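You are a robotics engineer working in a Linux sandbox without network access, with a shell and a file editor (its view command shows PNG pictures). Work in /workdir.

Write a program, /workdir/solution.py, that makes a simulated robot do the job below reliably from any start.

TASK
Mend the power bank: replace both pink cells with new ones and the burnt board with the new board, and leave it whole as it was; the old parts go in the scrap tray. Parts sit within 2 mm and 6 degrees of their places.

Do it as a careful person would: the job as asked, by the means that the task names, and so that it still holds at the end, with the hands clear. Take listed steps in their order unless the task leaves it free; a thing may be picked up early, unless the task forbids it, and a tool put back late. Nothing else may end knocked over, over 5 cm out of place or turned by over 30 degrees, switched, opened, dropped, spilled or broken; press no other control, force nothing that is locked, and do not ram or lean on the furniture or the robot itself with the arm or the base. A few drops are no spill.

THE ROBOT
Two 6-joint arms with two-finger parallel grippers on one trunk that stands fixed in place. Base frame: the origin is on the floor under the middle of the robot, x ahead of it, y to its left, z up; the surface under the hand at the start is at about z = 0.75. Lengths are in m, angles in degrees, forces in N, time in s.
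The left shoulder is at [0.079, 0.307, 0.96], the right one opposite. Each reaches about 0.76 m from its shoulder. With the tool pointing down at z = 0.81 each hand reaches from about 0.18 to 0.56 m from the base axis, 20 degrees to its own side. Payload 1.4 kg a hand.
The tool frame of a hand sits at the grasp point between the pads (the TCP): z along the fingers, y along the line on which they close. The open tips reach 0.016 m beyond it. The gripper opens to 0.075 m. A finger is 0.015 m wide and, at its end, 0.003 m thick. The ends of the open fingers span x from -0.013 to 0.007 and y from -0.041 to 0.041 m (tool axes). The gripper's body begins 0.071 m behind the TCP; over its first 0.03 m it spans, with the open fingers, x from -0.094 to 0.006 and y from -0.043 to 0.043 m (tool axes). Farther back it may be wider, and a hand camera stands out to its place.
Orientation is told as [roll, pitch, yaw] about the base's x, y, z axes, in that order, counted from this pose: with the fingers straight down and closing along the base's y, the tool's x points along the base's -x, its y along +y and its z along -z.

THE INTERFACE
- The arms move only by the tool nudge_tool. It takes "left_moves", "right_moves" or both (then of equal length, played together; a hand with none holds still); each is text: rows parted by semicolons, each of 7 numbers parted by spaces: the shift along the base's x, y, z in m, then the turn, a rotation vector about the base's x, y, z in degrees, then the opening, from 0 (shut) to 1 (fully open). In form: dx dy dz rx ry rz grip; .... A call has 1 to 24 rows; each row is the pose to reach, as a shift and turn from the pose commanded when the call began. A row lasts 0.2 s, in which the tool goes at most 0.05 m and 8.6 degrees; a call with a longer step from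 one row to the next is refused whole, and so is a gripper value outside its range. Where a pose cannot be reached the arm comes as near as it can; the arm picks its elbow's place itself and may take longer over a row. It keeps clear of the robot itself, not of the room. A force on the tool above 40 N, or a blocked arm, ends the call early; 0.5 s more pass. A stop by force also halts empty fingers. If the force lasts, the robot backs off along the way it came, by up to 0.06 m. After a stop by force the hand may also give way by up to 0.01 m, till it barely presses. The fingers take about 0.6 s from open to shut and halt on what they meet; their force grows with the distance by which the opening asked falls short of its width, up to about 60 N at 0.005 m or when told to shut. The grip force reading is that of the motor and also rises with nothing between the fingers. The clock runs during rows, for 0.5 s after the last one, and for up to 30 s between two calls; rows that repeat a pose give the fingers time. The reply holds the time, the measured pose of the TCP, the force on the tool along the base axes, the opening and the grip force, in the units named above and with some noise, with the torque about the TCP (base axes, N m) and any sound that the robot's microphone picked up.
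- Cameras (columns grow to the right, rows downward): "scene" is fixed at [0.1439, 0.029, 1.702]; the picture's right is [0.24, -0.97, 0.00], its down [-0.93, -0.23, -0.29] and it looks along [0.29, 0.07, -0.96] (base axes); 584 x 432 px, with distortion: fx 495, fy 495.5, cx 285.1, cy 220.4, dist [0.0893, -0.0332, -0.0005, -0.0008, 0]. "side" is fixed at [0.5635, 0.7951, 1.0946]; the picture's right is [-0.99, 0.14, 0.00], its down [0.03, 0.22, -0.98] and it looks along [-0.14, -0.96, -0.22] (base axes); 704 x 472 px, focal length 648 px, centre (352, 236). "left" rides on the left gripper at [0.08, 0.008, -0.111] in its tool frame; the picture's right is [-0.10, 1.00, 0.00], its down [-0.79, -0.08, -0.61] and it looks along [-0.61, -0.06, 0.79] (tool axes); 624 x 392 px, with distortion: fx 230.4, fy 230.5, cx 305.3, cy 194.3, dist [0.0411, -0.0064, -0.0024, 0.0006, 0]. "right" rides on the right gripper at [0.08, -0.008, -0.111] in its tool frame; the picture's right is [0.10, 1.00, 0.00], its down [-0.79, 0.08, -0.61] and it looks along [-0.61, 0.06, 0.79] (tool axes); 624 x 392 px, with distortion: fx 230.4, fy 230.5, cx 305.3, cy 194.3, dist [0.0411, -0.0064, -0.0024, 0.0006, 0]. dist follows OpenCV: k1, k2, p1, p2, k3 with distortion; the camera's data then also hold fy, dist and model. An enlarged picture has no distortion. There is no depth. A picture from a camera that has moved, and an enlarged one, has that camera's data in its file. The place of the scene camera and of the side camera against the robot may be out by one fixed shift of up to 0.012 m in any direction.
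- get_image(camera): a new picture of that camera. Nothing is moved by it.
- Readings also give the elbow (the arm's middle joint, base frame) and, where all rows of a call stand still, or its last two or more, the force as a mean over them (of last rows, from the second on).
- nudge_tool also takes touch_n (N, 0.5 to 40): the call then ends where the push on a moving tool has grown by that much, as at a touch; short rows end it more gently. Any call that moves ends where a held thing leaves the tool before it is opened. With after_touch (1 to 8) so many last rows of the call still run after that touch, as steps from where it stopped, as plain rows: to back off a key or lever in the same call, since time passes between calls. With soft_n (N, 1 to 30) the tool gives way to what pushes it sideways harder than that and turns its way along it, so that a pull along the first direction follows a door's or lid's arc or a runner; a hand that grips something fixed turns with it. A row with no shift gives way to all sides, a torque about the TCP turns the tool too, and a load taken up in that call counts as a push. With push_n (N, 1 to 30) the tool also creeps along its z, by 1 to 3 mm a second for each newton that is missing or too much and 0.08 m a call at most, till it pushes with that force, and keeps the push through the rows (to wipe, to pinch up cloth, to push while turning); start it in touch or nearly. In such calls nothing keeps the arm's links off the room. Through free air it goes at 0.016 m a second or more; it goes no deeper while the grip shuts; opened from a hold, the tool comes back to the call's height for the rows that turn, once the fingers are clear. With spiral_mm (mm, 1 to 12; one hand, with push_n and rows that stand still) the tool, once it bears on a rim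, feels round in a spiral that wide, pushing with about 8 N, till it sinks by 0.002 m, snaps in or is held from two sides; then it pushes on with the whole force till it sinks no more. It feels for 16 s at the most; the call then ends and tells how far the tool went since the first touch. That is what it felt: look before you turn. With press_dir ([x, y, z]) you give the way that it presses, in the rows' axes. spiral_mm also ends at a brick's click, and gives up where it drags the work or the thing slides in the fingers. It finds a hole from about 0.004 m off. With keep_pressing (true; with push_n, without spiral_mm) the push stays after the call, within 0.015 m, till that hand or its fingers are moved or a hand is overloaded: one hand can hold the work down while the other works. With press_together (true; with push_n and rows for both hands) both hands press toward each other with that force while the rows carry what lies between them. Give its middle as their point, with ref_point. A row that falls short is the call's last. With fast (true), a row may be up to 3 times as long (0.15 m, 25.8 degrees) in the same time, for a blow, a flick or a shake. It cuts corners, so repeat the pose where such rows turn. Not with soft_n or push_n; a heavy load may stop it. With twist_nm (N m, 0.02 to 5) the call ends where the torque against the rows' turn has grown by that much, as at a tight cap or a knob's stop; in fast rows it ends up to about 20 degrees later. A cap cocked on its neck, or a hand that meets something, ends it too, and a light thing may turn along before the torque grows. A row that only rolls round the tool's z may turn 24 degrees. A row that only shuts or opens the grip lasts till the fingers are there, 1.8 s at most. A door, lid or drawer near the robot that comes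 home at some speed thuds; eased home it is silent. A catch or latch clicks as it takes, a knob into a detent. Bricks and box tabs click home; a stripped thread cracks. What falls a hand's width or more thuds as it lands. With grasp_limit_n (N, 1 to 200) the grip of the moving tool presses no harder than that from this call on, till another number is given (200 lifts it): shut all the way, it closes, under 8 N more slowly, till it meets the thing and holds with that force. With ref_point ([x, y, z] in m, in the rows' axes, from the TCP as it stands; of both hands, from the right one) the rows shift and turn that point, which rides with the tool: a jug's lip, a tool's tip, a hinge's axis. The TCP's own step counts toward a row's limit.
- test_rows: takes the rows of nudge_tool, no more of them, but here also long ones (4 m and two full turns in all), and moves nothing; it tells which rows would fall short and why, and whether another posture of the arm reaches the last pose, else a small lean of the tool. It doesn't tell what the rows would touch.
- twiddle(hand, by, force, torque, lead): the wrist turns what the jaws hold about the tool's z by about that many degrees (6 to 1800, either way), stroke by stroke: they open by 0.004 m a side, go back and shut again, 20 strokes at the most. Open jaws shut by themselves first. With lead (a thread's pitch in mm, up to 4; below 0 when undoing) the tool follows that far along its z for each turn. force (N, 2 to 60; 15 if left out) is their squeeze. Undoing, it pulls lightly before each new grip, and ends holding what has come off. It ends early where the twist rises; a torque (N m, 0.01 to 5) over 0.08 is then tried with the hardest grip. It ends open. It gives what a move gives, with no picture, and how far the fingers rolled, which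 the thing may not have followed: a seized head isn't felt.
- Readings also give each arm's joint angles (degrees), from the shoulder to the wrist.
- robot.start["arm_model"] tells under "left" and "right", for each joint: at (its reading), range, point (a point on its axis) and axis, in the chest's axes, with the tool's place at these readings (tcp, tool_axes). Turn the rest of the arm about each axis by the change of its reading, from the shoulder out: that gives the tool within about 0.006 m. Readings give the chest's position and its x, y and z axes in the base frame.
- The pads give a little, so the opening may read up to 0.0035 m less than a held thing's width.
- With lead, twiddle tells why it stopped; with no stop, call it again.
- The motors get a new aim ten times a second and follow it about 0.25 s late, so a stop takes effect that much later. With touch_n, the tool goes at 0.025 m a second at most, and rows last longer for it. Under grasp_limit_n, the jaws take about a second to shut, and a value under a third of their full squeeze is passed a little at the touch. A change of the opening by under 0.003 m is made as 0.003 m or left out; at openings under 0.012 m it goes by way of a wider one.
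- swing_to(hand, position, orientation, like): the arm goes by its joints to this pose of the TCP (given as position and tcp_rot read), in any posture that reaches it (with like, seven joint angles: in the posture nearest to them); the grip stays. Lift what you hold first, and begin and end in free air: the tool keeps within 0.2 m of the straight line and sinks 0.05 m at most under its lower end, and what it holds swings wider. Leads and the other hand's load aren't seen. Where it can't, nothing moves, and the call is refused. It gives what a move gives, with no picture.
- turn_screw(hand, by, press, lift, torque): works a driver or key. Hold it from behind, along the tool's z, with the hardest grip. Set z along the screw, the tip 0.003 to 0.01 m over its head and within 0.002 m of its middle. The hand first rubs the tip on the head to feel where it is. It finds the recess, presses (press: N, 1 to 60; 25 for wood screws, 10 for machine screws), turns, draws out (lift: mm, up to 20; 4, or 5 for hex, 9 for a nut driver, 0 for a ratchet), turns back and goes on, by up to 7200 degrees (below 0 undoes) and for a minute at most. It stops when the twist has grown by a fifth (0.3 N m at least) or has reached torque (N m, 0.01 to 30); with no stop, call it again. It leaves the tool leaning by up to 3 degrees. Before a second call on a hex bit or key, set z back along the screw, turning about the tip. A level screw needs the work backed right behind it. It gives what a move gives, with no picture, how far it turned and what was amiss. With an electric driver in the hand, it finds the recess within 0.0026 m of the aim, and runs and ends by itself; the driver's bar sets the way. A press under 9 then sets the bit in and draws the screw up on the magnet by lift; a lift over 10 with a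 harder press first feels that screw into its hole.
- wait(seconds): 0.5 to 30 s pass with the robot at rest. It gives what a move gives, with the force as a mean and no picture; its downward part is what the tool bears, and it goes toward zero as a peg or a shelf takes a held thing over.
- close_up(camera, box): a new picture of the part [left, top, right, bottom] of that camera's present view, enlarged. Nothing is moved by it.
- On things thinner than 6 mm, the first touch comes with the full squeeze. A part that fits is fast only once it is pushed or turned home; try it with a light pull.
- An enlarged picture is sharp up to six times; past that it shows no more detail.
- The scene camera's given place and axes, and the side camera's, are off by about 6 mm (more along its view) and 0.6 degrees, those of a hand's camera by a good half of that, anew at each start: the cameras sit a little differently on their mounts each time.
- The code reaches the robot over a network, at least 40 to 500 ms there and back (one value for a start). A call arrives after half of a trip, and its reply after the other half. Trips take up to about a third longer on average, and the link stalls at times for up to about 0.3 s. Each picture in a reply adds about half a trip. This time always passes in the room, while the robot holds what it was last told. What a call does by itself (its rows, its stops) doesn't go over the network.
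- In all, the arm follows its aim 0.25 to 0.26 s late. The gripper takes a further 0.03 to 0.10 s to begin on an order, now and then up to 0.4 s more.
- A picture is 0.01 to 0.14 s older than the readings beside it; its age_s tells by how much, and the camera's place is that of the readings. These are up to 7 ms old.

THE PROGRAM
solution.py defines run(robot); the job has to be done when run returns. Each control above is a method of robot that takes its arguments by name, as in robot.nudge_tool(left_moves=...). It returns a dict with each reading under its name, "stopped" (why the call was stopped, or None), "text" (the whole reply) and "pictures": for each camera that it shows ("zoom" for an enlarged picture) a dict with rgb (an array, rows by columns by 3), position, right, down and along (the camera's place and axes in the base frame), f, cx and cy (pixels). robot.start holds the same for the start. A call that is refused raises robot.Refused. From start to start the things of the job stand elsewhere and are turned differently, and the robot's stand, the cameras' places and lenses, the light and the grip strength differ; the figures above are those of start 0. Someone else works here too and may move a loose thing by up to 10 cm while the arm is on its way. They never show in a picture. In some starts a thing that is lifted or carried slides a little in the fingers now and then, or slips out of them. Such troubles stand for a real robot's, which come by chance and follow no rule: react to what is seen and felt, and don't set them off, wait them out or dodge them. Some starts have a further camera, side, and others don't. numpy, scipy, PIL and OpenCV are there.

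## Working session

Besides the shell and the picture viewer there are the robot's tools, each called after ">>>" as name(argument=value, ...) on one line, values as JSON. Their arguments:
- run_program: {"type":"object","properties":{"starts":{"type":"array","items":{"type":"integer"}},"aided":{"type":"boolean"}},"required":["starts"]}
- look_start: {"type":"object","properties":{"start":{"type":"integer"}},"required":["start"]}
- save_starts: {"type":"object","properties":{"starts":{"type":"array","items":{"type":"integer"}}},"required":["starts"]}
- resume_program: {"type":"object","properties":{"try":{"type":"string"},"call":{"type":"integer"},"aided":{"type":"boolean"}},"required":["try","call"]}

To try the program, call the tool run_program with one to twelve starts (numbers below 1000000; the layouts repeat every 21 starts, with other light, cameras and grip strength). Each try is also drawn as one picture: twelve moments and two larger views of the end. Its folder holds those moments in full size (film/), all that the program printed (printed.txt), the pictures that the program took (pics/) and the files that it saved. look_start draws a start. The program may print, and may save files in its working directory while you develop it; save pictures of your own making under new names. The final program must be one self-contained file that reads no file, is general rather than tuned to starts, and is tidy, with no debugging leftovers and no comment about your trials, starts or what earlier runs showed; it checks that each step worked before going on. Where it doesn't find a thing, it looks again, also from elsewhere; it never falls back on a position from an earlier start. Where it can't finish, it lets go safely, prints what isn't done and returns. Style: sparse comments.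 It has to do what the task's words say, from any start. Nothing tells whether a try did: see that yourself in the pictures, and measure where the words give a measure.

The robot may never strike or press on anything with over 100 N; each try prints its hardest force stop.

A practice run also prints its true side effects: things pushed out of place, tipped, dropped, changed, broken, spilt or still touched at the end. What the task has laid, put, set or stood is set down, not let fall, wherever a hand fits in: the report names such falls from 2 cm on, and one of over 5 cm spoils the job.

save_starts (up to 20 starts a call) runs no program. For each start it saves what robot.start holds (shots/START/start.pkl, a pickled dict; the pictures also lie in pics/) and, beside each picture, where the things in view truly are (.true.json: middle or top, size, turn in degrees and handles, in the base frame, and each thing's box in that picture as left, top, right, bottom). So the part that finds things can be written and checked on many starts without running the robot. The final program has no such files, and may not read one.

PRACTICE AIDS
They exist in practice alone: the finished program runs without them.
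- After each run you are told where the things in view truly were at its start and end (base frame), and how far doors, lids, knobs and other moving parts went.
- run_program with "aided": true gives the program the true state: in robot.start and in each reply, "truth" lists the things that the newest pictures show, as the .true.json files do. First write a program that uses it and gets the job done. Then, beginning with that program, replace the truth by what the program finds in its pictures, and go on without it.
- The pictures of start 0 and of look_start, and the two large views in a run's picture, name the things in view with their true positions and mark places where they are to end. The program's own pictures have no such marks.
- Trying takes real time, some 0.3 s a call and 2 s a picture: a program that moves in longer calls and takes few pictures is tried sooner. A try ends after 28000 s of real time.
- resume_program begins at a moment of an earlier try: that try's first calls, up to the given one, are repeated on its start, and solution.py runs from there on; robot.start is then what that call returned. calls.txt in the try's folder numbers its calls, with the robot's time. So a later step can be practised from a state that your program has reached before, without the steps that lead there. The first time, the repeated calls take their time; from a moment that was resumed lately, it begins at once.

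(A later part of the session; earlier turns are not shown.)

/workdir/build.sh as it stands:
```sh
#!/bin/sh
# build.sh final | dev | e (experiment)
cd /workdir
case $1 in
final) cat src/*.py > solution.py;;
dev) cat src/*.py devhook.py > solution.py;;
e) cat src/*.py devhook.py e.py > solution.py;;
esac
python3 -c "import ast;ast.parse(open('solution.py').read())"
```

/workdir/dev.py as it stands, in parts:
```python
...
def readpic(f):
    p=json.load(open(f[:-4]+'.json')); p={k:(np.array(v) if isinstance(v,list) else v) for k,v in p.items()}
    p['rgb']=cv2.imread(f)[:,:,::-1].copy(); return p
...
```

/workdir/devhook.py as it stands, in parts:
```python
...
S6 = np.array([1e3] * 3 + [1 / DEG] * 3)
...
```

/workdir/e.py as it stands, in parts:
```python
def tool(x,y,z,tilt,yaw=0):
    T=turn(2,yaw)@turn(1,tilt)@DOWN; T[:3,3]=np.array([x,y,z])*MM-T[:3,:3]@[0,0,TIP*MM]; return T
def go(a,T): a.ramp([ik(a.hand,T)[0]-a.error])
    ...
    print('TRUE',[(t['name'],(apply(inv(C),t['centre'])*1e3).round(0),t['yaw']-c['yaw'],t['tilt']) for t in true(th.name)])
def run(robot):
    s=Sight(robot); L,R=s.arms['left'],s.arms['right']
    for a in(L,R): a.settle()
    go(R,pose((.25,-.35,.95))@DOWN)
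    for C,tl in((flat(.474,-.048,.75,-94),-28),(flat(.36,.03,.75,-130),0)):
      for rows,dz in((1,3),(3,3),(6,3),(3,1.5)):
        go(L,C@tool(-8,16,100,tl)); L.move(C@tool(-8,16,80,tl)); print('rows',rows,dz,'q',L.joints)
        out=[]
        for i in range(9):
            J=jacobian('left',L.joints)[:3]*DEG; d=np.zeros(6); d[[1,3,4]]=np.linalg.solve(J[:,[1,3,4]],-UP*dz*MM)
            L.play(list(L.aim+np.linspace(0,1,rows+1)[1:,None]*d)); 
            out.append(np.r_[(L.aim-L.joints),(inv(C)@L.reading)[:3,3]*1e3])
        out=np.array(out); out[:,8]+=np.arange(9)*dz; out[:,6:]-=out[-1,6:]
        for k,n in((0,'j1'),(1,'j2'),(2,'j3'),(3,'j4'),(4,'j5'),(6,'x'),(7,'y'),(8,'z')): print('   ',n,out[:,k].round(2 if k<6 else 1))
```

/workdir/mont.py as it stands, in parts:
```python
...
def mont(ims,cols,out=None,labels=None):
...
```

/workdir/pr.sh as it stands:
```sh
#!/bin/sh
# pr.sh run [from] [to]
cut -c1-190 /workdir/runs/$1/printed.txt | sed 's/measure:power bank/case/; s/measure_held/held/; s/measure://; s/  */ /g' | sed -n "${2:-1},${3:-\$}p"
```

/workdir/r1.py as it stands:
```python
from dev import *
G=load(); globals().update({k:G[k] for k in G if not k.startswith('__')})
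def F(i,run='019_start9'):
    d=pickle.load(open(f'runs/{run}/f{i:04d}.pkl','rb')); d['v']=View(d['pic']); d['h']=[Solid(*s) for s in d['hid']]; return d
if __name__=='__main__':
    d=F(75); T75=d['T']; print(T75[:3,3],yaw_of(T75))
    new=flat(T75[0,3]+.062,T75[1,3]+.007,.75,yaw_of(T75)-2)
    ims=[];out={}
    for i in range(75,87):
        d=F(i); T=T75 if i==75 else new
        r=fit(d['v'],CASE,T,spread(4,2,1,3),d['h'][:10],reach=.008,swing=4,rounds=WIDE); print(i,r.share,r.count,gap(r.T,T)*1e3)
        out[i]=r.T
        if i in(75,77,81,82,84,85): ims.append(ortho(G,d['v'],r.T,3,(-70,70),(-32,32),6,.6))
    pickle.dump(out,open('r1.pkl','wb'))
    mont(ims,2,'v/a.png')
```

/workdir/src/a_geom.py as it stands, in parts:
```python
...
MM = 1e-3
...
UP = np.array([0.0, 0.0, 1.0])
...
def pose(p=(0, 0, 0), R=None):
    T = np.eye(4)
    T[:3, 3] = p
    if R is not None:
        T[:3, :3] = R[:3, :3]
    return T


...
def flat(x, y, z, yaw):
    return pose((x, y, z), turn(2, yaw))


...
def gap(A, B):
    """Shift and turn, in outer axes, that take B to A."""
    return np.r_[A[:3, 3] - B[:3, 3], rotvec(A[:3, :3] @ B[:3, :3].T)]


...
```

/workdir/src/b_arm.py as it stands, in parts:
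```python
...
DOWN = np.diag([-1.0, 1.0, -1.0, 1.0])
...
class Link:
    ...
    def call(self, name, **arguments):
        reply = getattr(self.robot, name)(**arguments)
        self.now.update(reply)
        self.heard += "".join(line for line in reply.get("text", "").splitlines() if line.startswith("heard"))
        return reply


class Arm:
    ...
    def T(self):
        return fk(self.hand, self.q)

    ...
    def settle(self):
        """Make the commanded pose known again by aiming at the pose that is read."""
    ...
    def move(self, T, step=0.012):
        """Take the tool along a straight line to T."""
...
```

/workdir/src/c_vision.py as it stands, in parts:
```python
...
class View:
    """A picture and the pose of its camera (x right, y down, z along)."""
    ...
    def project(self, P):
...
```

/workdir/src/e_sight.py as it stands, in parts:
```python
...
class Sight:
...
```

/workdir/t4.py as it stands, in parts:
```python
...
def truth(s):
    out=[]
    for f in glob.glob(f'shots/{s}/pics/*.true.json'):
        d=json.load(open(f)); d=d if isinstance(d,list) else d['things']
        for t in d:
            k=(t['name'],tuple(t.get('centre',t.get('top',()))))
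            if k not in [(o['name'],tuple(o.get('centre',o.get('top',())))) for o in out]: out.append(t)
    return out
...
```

```bash
cd /workdir && ./pr.sh 024_start9 1 40
```

```text
rows 1 3 q [ 34.2 61.72 42.95 60.09 65.98 -56.93]
 j1 [-0.11 -0.13 -0.14 -0.05 -0.11 -0.28 -0.07 -0.08 -0.06]
 j2 [0.57 0.05 0.68 0.56 0.75 1.08 1.22 0.04 0.34]
 j3 [-0.94 0.46 -0.41 -0.23 -0.8 -0.91 -1.48 0.32 0.09]
 j4 [ 0.76 -0.29 0.36 0.06 0.46 0.58 1.07 -0.15 0.07]
 j5 [-0.1 -0.14 -0.17 0.08 -0.08 -0.07 -0.01 -0.04 -0.01]
 x [-0.3 -0.1 0.1 -0.3 -0.4 1.3 -0.3 -0.3 0. ]
 y [-0.9 -0.5 -0.3 -0.8 -1.3 -1.5 -0.6 -0.5 0. ]
 z [-2.7 -1.1 0.7 0.4 -0.5 2. 0.8 -1.8 0. ]
rows 3 3 q [ 34.3 61.18 43.03 60. 66.2 -56.45]
 j1 [ 0.01 -0.02 -0.04 -0.02 -0.02 -0.15 -0.01 -0.01 0.04]
 j2 [ 0.2 0.49 0.03 0.45 0.22 0.12 0.5 1.12 -0.1 ]
 j3 [-0.27 -0.8 0.82 -0.21 -0.13 0.25 0.05 -1.22 0.88]
 j4 [ 0.11 0.54 -0.64 0.13 0.17 -0.2 -0.09 0.83 -0.58]
 j5 [0.17 0.16 0.15 0.16 0.22 0.13 0.16 0.22 0.04]
 x [-0.1 0.2 0.9 0.6 0.7 1.4 0.6 0.6 0. ]
 y [-1.4 -1.5 -0.7 -0.9 -1. -1.6 -0.6 -0.9 0. ]
 z [-2.5 -2.2 1. 0.2 -1.5 -0.8 1.8 1.7 0. ]
rows 6 3 q [ 34.32 62.07 40.61 61.99 66.15 -56.8 ]
 j1 [ 0.01 -0.1 0.05 -0.05 0.1 -0.03 0.01 -0.05 -0.02]
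 j2 [-0.23 0.43 -0.29 -0.11 0.27 0.45 -0.19 0.21 -0.08]
 j3 [ 0.86 -0.33 1.07 0.99 -0.07 -0.33 0.98 0.08 0.17]
 j4 [-0.7 0.1 -0.87 -0.71 0.04 0.32 -0.6 -0.08 -0.33]
 j5 [-0.16 -0.22 -0.18 -0.23 -0.17 -0.2 -0.19 -0.23 -0.22]
 x [ 0.5 1.1 0.2 1.2 -0.1 1.1 1. 0.9 0. ]
 y [1.2 0.5 1.4 1.6 1.8 1.5 2. 1.1 0. ]
 z [1.9 2.4 2.3 3.6 2.2 2.8 2.9 2.4 0. ]
rows 3 1.5 q [ 34.21 61.52 42.33 60.49 65.87 -56.5 ]
 j1 [-0.04 -0.04 -0.06 -0.04 -0.01 0.03 -0.02 0.1 -0.02]
 j2 [-0.39 -0.07 0.01 0.25 0.58 0.73 0.07 0.33 0.6 ]
 j3 [ 0.13 -0.3 0.2 0.03 -0.79 -0.94 0.35 0.34 -0.25]
 j4 [-0.07 0.33 -0.25 0.12 0.58 0.64 -0.24 -0.2 0.12]
 j5 [-0.05 -0.05 -0. 0.03 -0.02 -0.01 -0.05 -0.04 0.01]
 x [-0.6 -0.4 -0.1 0.4 -0.4 -0.7 -0.2 -0.8 0. ]
 y [-1. -0.6 -0.9 0.2 -0.3 -0.1 0.1 1.2 0. ]
 z [-7.3 -6.3 -3.4 -1.8 -2.7 -2. -2.1 0.2 0. ]
rows 1 3 q [ 46.68 38.46 83.72 58.01 89.88 -83.12]
 j1 [ 0.17 0.08 0.09 0.1 0.02 0.08 -0.08 -0.04 0.1 ]
 j2 [ 0.47 0.35 0.53 0.07 0.2 -0.06 0.42 0.14 0.37]
 j3 [0.1 0.08 0.06 0.25 0.11 0.38 0.13 0.05 0.01]
```

```bash
cd /workdir && python3 - <<'E'
s=open('/workdir/e.py').read()
s=s[:s.index("def run(")]+'''def run(robot):
    s=Sight(robot); L,R=s.arms['left'],s.arms['right']
    for a in(L,R): a.settle()
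    go(R,pose((.25,-.35,.95))@DOWN)
    C,tl=flat(.40,0,.75,-130),0
    def rep(name,f,dz,n=14):
        L.settle(); go(L,C@tool(-8,16,120,tl)); L.move(C@tool(-8,16,100,tl)); out=[]
        for i in range(n):
            f(i); out.append(gap(L.reading,C@tool(-8,16,100-dz*(i+1),tl))*S6)
        out=np.array(out); out-=out[2:].mean(0); print(name,'sd',out[2:].std(0),L.joints)
        for k in range(3): print('    ',out[:,k].round(1))
    N=lambda rows,**k:s.link.call('nudge_tool',left_moves='; '.join('0 0 %.5f 0 0 0 1'%(-z*MM) for z in rows),**k)
    rep('zero1',lambda i:N([0]),0)
    rep('zero4',lambda i:N([0]*4),0)
    rep('d2+hold',lambda i:N([1,2,2,2,2]),2)
    rep('d0.3',lambda i:N([.3]),.3)
    rep('touch',lambda i:N([1,2],touch_n=20),2)
    def sw(i):
        if i==0: sw.T=L.reading; sw.r=list(s.link.now['left_tcp_rot'])
        s.link.call('swing_to',hand='left',position=list(sw.T[:3,3]-UP*2*MM*(i+1)),orientation=sw.r,like=list(s.link.now['left_joint angles']))
    rep('swing',sw,2)
'''
open('/workdir/e.py','w').write(s)
E
./build.sh e
```

```text
(no output)
```

>>> run_program(starts=[9])

```text
start 9: the program ran to its end; ended at 120 s after 106 calls; force stops 0; side effects: none; picture: runs/025_start9/film.png
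truly, at the start (base frame, m): power bank case middle [0.412, -0.057, 0.763], turned -92.0 degrees; new board middle [0.439, 0.094, 0.766], turned -70.0 degrees; new green cell middle [0.559, -0.13, 0.759], turned 34.0 degrees; new green cell middle [0.282, 0.107, 0.759], turned -116.0 degrees; white power bank lid middle [0.412, -0.043, 0.768], turned -92.0 degrees; burnt board middle [0.413, -0.006, 0.763], turned -92.0 degrees; scrap tray top [0.405, -0.215, 0.754], turned -90.0 degrees; red scrap tray middle [0.405, -0.215, 0.765], turned -90.0 degrees; white spares tray middle [0.414, 0.128, 0.756], turned -70.0 degrees; large water bottle middle [0.638, -0.371, 0.907], turned -50.0 degrees; blue bottle cap middle [0.638, -0.371, 1.061], turned -50.0 degrees; warmer switch middle [0.587, 0.064, 0.783], slid to -0.0 (shut 0.0, open 0.016)
truly, at the end (base frame, m): power bank case middle [0.412, -0.057, 0.763], turned -92.0 degrees; new board middle [0.439, 0.094, 0.766], turned -70.0 degrees; new green cell middle [0.559, -0.13, 0.759], turned 34.0 degrees; new green cell middle [0.282, 0.107, 0.759], turned -116.0 degrees; white power bank lid middle [0.412, -0.043, 0.768], turned -92.0 degrees; burnt board middle [0.413, -0.006, 0.763], turned -92.0 degrees; scrap tray top [0.405, -0.215, 0.754], turned -90.0 degrees; white spares tray middle [0.414, 0.128, 0.756], turned -70.0 degrees; warmer switch middle [0.587, 0.064, 0.783], slid to -0.0 (shut 0.0, open 0.016); red scrap tray middle [0.405, -0.215, 0.765], turned -90.0 degrees; screen warmer middle [0.67, 0.13, 0.785], turned -90.0 degrees; white glue spreader middle [0.75, -0.111, 0.753], turned -82.0 degrees; large water bottle middle [0.638, -0.371, 0.907], turned -50.0 degrees; blue bottle cap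 middle [0.638, -0.371, 1.061], turned -50.0 degrees; glue tin lid middle [0.82, -0.1, 0.767], turned -90.0 degrees; frame glue tin middle [0.82, -0.1, 0.759], turned -90.0 degrees
truly, parts that move: warmer switch slides from 0 (shut) to 16 (open) mm: -0 at the start, -0 to -0 on the way, -0 at the end
zero1 sd [0.1  0.18 0.5  0.03 0.04 0.  ] [ 45.75  49.35  60.15  70.29  89.92 -84.35]
     [ 0.1  0.1  0.1  0.1  0.1  0.1  0.1  0.1  0.1 -0.1 -0.1 -0.1 -0.1 -0.1]
     [-0.2 -0.2 -0.2 -0.2 -0.2 -0.2 -0.1 -0.1 -0.1  0.2  0.2  0.2  0.2  0.2]
     [ 0.6  0.5  0.5  0.5  0.4  0.4  0.4  0.3  0.3 -0.5 -0.6 -0.6 -0.6 -0.7]
zero4 sd [0.1  0.13 0.24 0.03 0.03 0.  ] [ 45.77  49.59  59.43  70.97  89.9  -84.33]
     [ 0.1  0.1  0.1  0.1  0.1  0.1  0.1  0.1  0.1 -0.  -0.  -0.2 -0.2 -0.2]
     [-0.2 -0.2 -0.2 -0.2 -0.1 -0.1 -0.1 -0.1  0.   0.   0.   0.1  0.2  0.2]
     [ 0.5  0.4  0.4  0.3  0.2  0.2  0.1  0.1 -0.  -0.1 -0.1 -0.3 -0.3 -0.4]
d2+hold sd [0.24 0.37 1.33 0.14 0.12 0.04] [ 45.82  49.52  64.63  64.86  90.1  -84.08]
     [-1.1 -0.7 -0.6 -0.1  0.   0.2  0.1 -0.2  0.   0.1  0.  -0.4  0.1  0.3]
     [ 0.9  0.6  0.5  0.2 -0.  -0.3 -0.4  0.4  0.2  0.6  0.2  0.1 -0.4 -0.6]
     [-4.7 -3.  -2.7 -0.9 -1.5 -0.6 -0.1 -0.5  0.4 -0.2  1.1  1.   1.7  2.2]
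d0.3 sd [0.1  0.21 0.69 0.06 0.04 0.  ] [ 45.81  49.56  60.49  69.93  89.8  -84.29]
     [ 0.5 -0.  -0.  -0.  -0.2 -0.1  0.1  0.1  0.1  0.1  0.1 -0.  -0.   0.2]
     [ 0.5 -0.3 -0.2 -0.2  0.4  0.3  0.1  0.1  0.1  0.1  0.1 -0.  -0.  -0.4]
     [-0.4 -0.1  0.2  0.5 -1.5 -0.9 -0.7 -0.4 -0.1  0.2  0.5  0.4  0.7  0.9]
touch sd [0.43 0.6  1.04 0.09 0.11 0.06] [ 46.    49.81  64.12  65.47  90.06 -84.2 ]
     [-0.7 -0.5 -0.4 -0.5 -0.6  0.8  0.6  0.2  0.1  0.2  0.1  0.2 -0.3 -0.5]
     [ 0.7  0.9  0.1 -0.4  1.   0.9  0.1 -0.3 -0.1  0.3  0.7 -0.2 -0.8 -1. ]
     [-3.  -2.5 -1.9 -0.8 -1.8 -0.   0.1  0.8 -0.1  0.6 -0.   0.7  1.1  1.7]
swing sd [0.37 0.48 1.   0.15 0.1  0.  ] [ 45.82  50.08  63.95  65.36  89.96 -84.27]
     [-0.2  0.6 -0.2 -0.5 -0.1 -0.8 -0.1 -0.3  0.5  0.1  0.2  0.3  0.2  0.4]
     [ 0.3  0.3  0.8  0.3  0.3  0.7  0.1  0.3 -0.4 -0.7 -0.4 -0.3 -0.3 -0.3]
     [-2.6 -1.6 -2.  -1.2 -0.  -1.2  0.1 -0.4  1.1  0.1  0.9  0.9  1.1  1. ]
```

```bash
cd /workdir
cat > r7.py <<'E'
from bench import *
from t4 import truth
ims=[]
for s in range(20):
    p=readpic(f'shots/{s}/pics/000_scene.png'); v=View(p); im=np.ascontiguousarray(p['rgb'][:,:,::-1])
    for t in truth(s):
        if t['name']=='large water bottle':
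            for z in(.75,1.065):
                u=v.project(np.array([*t['centre'][:2],z])); cv2.circle(im,tuple(int(a) for a in u),6,(255,0,255),1)
    ims.append(cv2.resize(im,None,fx=.68,fy=.68,interpolation=cv2.INTER_AREA))
mont(ims,5,'v/a.png',list(range(20)))
E
python3 r7.py; python3 t4.py | cut -c1-230 | head -20; python3 r7.py
```

```text
0 case [(0.455, -0.157, -107.0)] board [(0.521, 0.118, -146.0)] cells [(0.629, 0.052, 116.0), (0.519, -0.003, 127.0)] scrap [(0.368, -0.04, -66.0)] bottle [(0.366, -0.395)]
1 case [(0.493, 0.057, -110.0)] board [(0.467, 0.175, -90.0)] cells [(0.404, -0.022, -117.0), (0.518, 0.341, -25.0)] scrap [(0.517, -0.083, 92.0)] bottle []
2 case [(0.376, -0.005, -123.0)] board [(0.374, 0.157, -112.0)] cells [(0.463, 0.18, -121.0), (0.494, 0.058, -37.0)] scrap [(0.355, -0.165, -90.0)] bottle [(0.588, -0.321)]
3 case [(0.305, 0.038, -100.0)] board [(0.377, 0.202, -112.0)] cells [(0.367, 0.317, 39.0), (0.452, 0.077, -78.0)] scrap [(0.305, -0.115, -90.0)] bottle [(0.538, -0.271)]
4 case [(0.473, -0.01, -79.0)] board [(0.477, 0.146, -85.0)] cells [(0.387, 0.316, 132.0), (0.401, 0.153, 162.0)] scrap [(0.612, -0.086, -46.0)] bottle []
5 case [(0.444, -0.125, 178.0)] board [(0.527, 0.183, -131.0)] cells [(0.582, 0.08, 164.0), (0.632, 0.134, -23.0)] scrap [(0.392, 0.08, -154.0)] bottle [(0.366, -0.325)]
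6 case [(0.523, -0.149, -100.0)] board [(0.62, 0.11, -144.0)] cells [(0.469, 0.116, -133.0), (0.618, -0.069, -55.0)] scrap [(0.426, -0.041, 126.0)] bottle [(0.436, -0.325)]
7 case [(0.364, -0.06, -72.0)] board [(0.394, 0.13, -86.0)] cells [(0.585, -0.128, -151.0), (0.268, 0.153, 97.0)] scrap [(0.355, -0.215, -90.0)] bottle [(0.588, -0.371)]
8 case [(0.383, -0.085, -144.0)] board [(0.375, 0.048, -90.0)] cells [(0.482, 0.102, -25.0), (0.402, 0.265, 160.0)] scrap [(0.535, -0.17, -172.0)] bottle [(0.638, -0.371)]
9 case [(0.412, -0.057, -92.0)] board [(0.439, 0.094, -70.0)] cells [(0.559, -0.13, 34.0), (0.282, 0.107, -116.0)] scrap [(0.405, -0.215, -90.0)] bottle [(0.638, -0.371)]
10 case [(0.461, -0.065, -79.0)] board [(0.495, 0.056, -83.0)] cells [(0.597, 0.2, 167.0), (0.606, 0.088, -60.0)] scrap [(0.635, -0.092, -38.0)] bottle []
11 case [(0.329, -0.01, -128.0)] board [(0.38, 0.169, -79.0)] cells [(0.416, 0.331, 14.0), (0.498, 0.155, 67.0)] scrap [(0.507, -0.031, -107.0)] bottle [(0.588, -0.271)]
12 case [(0.364, -0.078, -129.0)] board [(0.407, 0.101, -85.0)] cells [(0.494, 0.02, -173.0), (0.484, 0.197, -49.0)] scrap [(0.526, -0.109, 128.0)] bottle [(0.638, -0.371)]
13 case [(0.503, -0.114, -154.0)] board [(0.487, 0.141, -142.0)] cells [(0.556, 0.063, 62.0), (0.582, 0.296, -47.0)] scrap [(0.354, -0.037, 50.0)] bottle [(0.366, -0.325)]
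14 case [(0.486, -0.126, -108.0)] board [(0.356, 0.023, -88.0)] cells [(0.253, -0.158, -65.0), (0.32, -0.055, 174.0)] scrap [(0.305, -0.265, -90.0)] bottle [(0.538, -0.421)]
15 case [(0.342, 0.027, -131.0)] board [(0.427, 0.14, -89.0)] cells [(0.505, -0.012, -37.0), (0.282, 0.271, -120.0)] scrap [(0.355, -0.115, -90.0)] bottle [(0.588, -0.271)]
16 case [(0.328, -0.071, -116.0)] board [(0.369, 0.133, -92.0)] cells [(0.465, 0.132, 110.0), (0.226, 0.059, 35.0)] scrap [(0.305, -0.215, -90.0)] bottle [(0.538, -0.371)]
17 case [(0.55, 0.118, -47.0)] board [(0.489, 0.03, -45.0)] cells [(0.342, 0.031, -42.0), (0.675, 0.042, -68.0)] scrap [] bottle []
18 case [(0.378, 0.004, -54.0)] board [(0.367, 0.125, -90.0)] cells [(0.464, 0.232, -93.0), (0.276, 0.294, -132.0)] scrap [(0.355, -0.165, -90.0)] bottle [(0.588, -0.321)]
19 case [(0.45, -0.155, -103.0)] board [(0.282, 0.0, -115.0)] cells [(0.338, -0.097, 164.0), (0.302, 0.243, -30.0)] scrap [(0.305, -0.215, -90.0)] bottle [(0.538, -0.371)]
```

View /workdir/v/a.png

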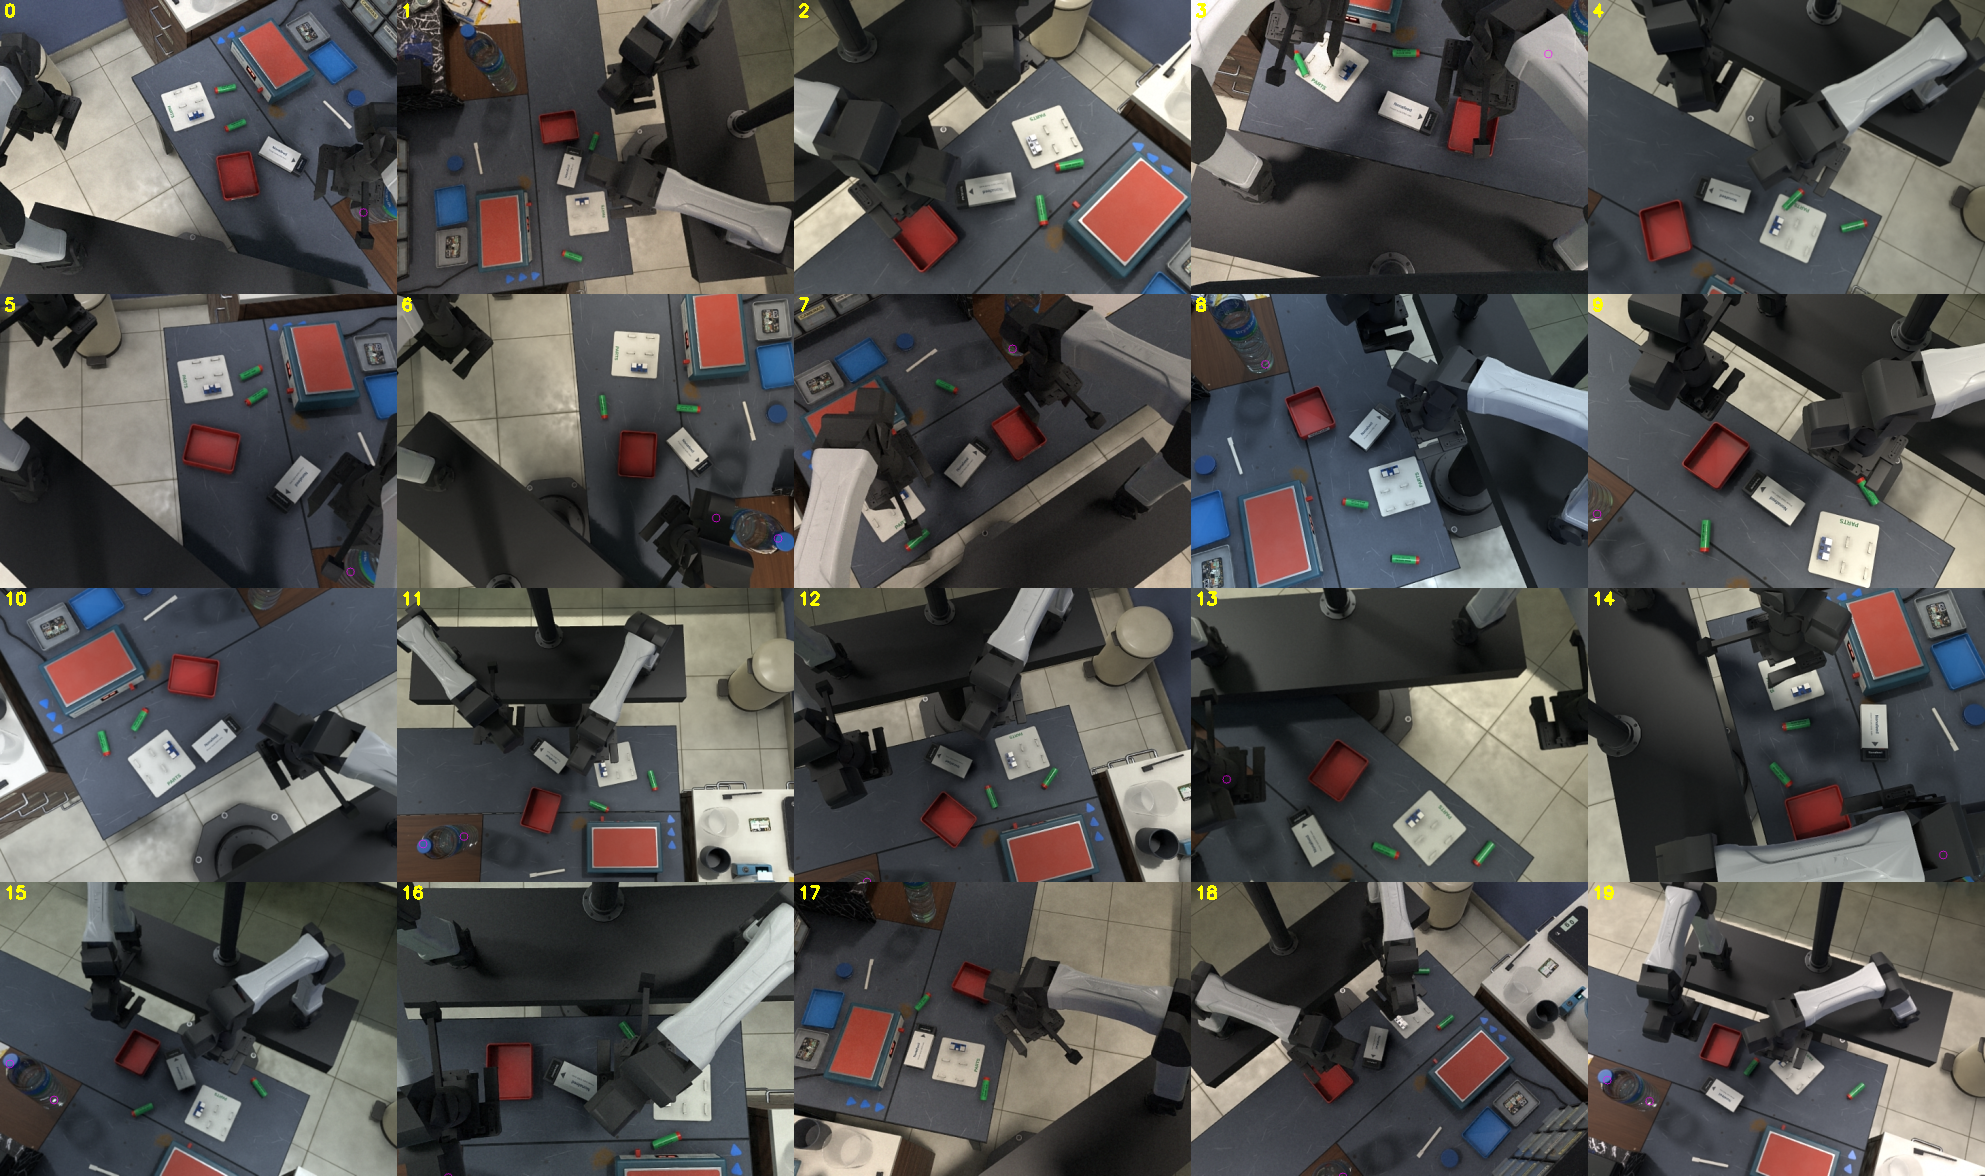

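```bash
cd /workdir; ls; cat build.sh; wc -l src/*.py; cat src/a_geom.py
```

```text
b2.py
base.py
bench.py
build.sh
dev.py
devhook.py
e.py
e_insert.py
e_teardown.py
fits_012_start18.pkl
fits_012_start9.pkl
fm.py
mont.py
pics
pr.sh
r1.pkl
r1.py
r2.py
r3.py
r4.py
r5.py
r6.py
r7.py
runs
shots
solution.py
src
start0
t1.py
t2.py
t3.py
t4.py
t5.py
t6.py
t7.py
t8.py
v
#!/bin/sh
# build.sh final | dev | e (experiment)
cd /workdir
case $1 in
final) cat src/*.py > solution.py;;
dev) cat src/*.py devhook.py > solution.py;;
e) cat src/*.py devhook.py e.py > solution.py;;
esac
python3 -c "import ast;ast.parse(open('solution.py').read())"
  134 src/a_geom.py
  267 src/b_arm.py
  304 src/c_vision.py
   81 src/d_shapes.py
  185 src/e_sight.py
  971 total
"""Mend the power bank: open it, swap both cells and the board, and close it again."""
import copy
import functools
import itertools
import math

import cv2
import numpy as np
from scipy import ndimage
from scipy.spatial import ConvexHull
from scipy.spatial.transform import Rotation

MM = 1e-3
DEG = math.pi / 180
HANDS = ("left", "right")
SIDE = {"left": 1, "right": -1}
UP = np.array([0.0, 0.0, 1.0])


class Trouble(Exception):
    """A step did not work out."""


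# ---------------------------------------------------------------- poses

def rot(vector):
    return cv2.Rodrigues(np.asarray(vector, float).reshape(3, 1))[0]


def rotvec(R):
    return Rotation.from_matrix(R[:3, :3]).as_rotvec()


def pose(p=(0, 0, 0), R=None):
    T = np.eye(4)
    T[:3, 3] = p
    if R is not None:
        T[:3, :3] = R[:3, :3]
    return T


def turn(axis, degrees):
    c, s = math.cos(degrees * DEG), math.sin(degrees * DEG)
    i, j = (axis + 1) % 3, (axis + 2) % 3
    T = np.eye(4)
    T[i, i], T[i, j], T[j, i], T[j, j] = c, -s, s, c
    return T


def flat(x, y, z, yaw):
    return pose((x, y, z), turn(2, yaw))


def inv(T):
    return pose(-T[:3, :3].T @ T[:3, 3], T[:3, :3].T)


def apply(T, P):
    return np.asarray(P, float) @ T[:3, :3].T + T[:3, 3]


def shifted(T, d):
    return pose(T[:3, 3] + d, T)


def nudged(T, step):
    return pose(T[:3, 3] + step[:3], rot(step[3:]) @ T[:3, :3])


def gap(A, B):
    """Shift and turn, in outer axes, that take B to A."""
    return np.r_[A[:3, 3] - B[:3, 3], rotvec(A[:3, :3] @ B[:3, :3].T)]


def yaw_of(T):
    return math.atan2(T[1, 0], T[0, 0]) / DEG


def tilt_of(T):
    return math.acos(min(1.0, max(-1.0, T[2, 2]))) / DEG


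def wrap(degrees):
    return (degrees + 180) % 360 - 180


def norm(v):
    return float(np.linalg.norm(v))


def unit(v):
    v = np.asarray(v, float)
    return v / np.maximum(np.linalg.norm(v, axis=-1, keepdims=True), 1e-12)


class Solid:
    """A convex body, as corners and half-spaces."""

    def __init__(self, corners, planes=None):
        self.corners = np.asarray(corners, float)
        if planes is None:
            planes = np.unique(ConvexHull(self.corners).equations.round(6), axis=0)
        self.planes = planes

    def at(self, T, grow=0.0):
        n = self.planes[:, :3] @ T[:3, :3].T
        return Solid(apply(T, self.corners), np.c_[n, self.planes[:, 3] - n @ T[:3, 3] - grow])

    def distance(self, P):
        return (P @ self.planes[:, :3].T + self.planes[:, 3]).max(axis=-1)

    def hides(self, eye, P, slack=0.4 * MM):
        ray = P - eye
        start = self.planes[:, :3] @ eye + self.planes[:, 3]
        rate = ray @ self.planes[:, :3].T
        rate[np.abs(rate) < 1e-12] = 1e-12
        t = -start / rate
        enter = np.where(rate < 0, t, 0).max(axis=1)
        leave = np.where(rate > 0, t, 1).min(axis=1)
        return (np.minimum(leave, 1) - enter) * np.linalg.norm(ray, axis=1) > slack


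def block(x, y, z):
    """A box from its spans in mm."""
    return Solid(np.array(list(itertools.product(x, y, z))) * MM)


def prism(profile, y):
    return Solid(np.array([(x, side, z) for x, z in profile for side in y]) * MM)


def rod(x, radius):
    a = np.arange(12) * math.pi / 6
    return Solid(np.array([(e, radius * math.cos(t), radius * math.sin(t)) for e in x for t in a]) * MM)
```

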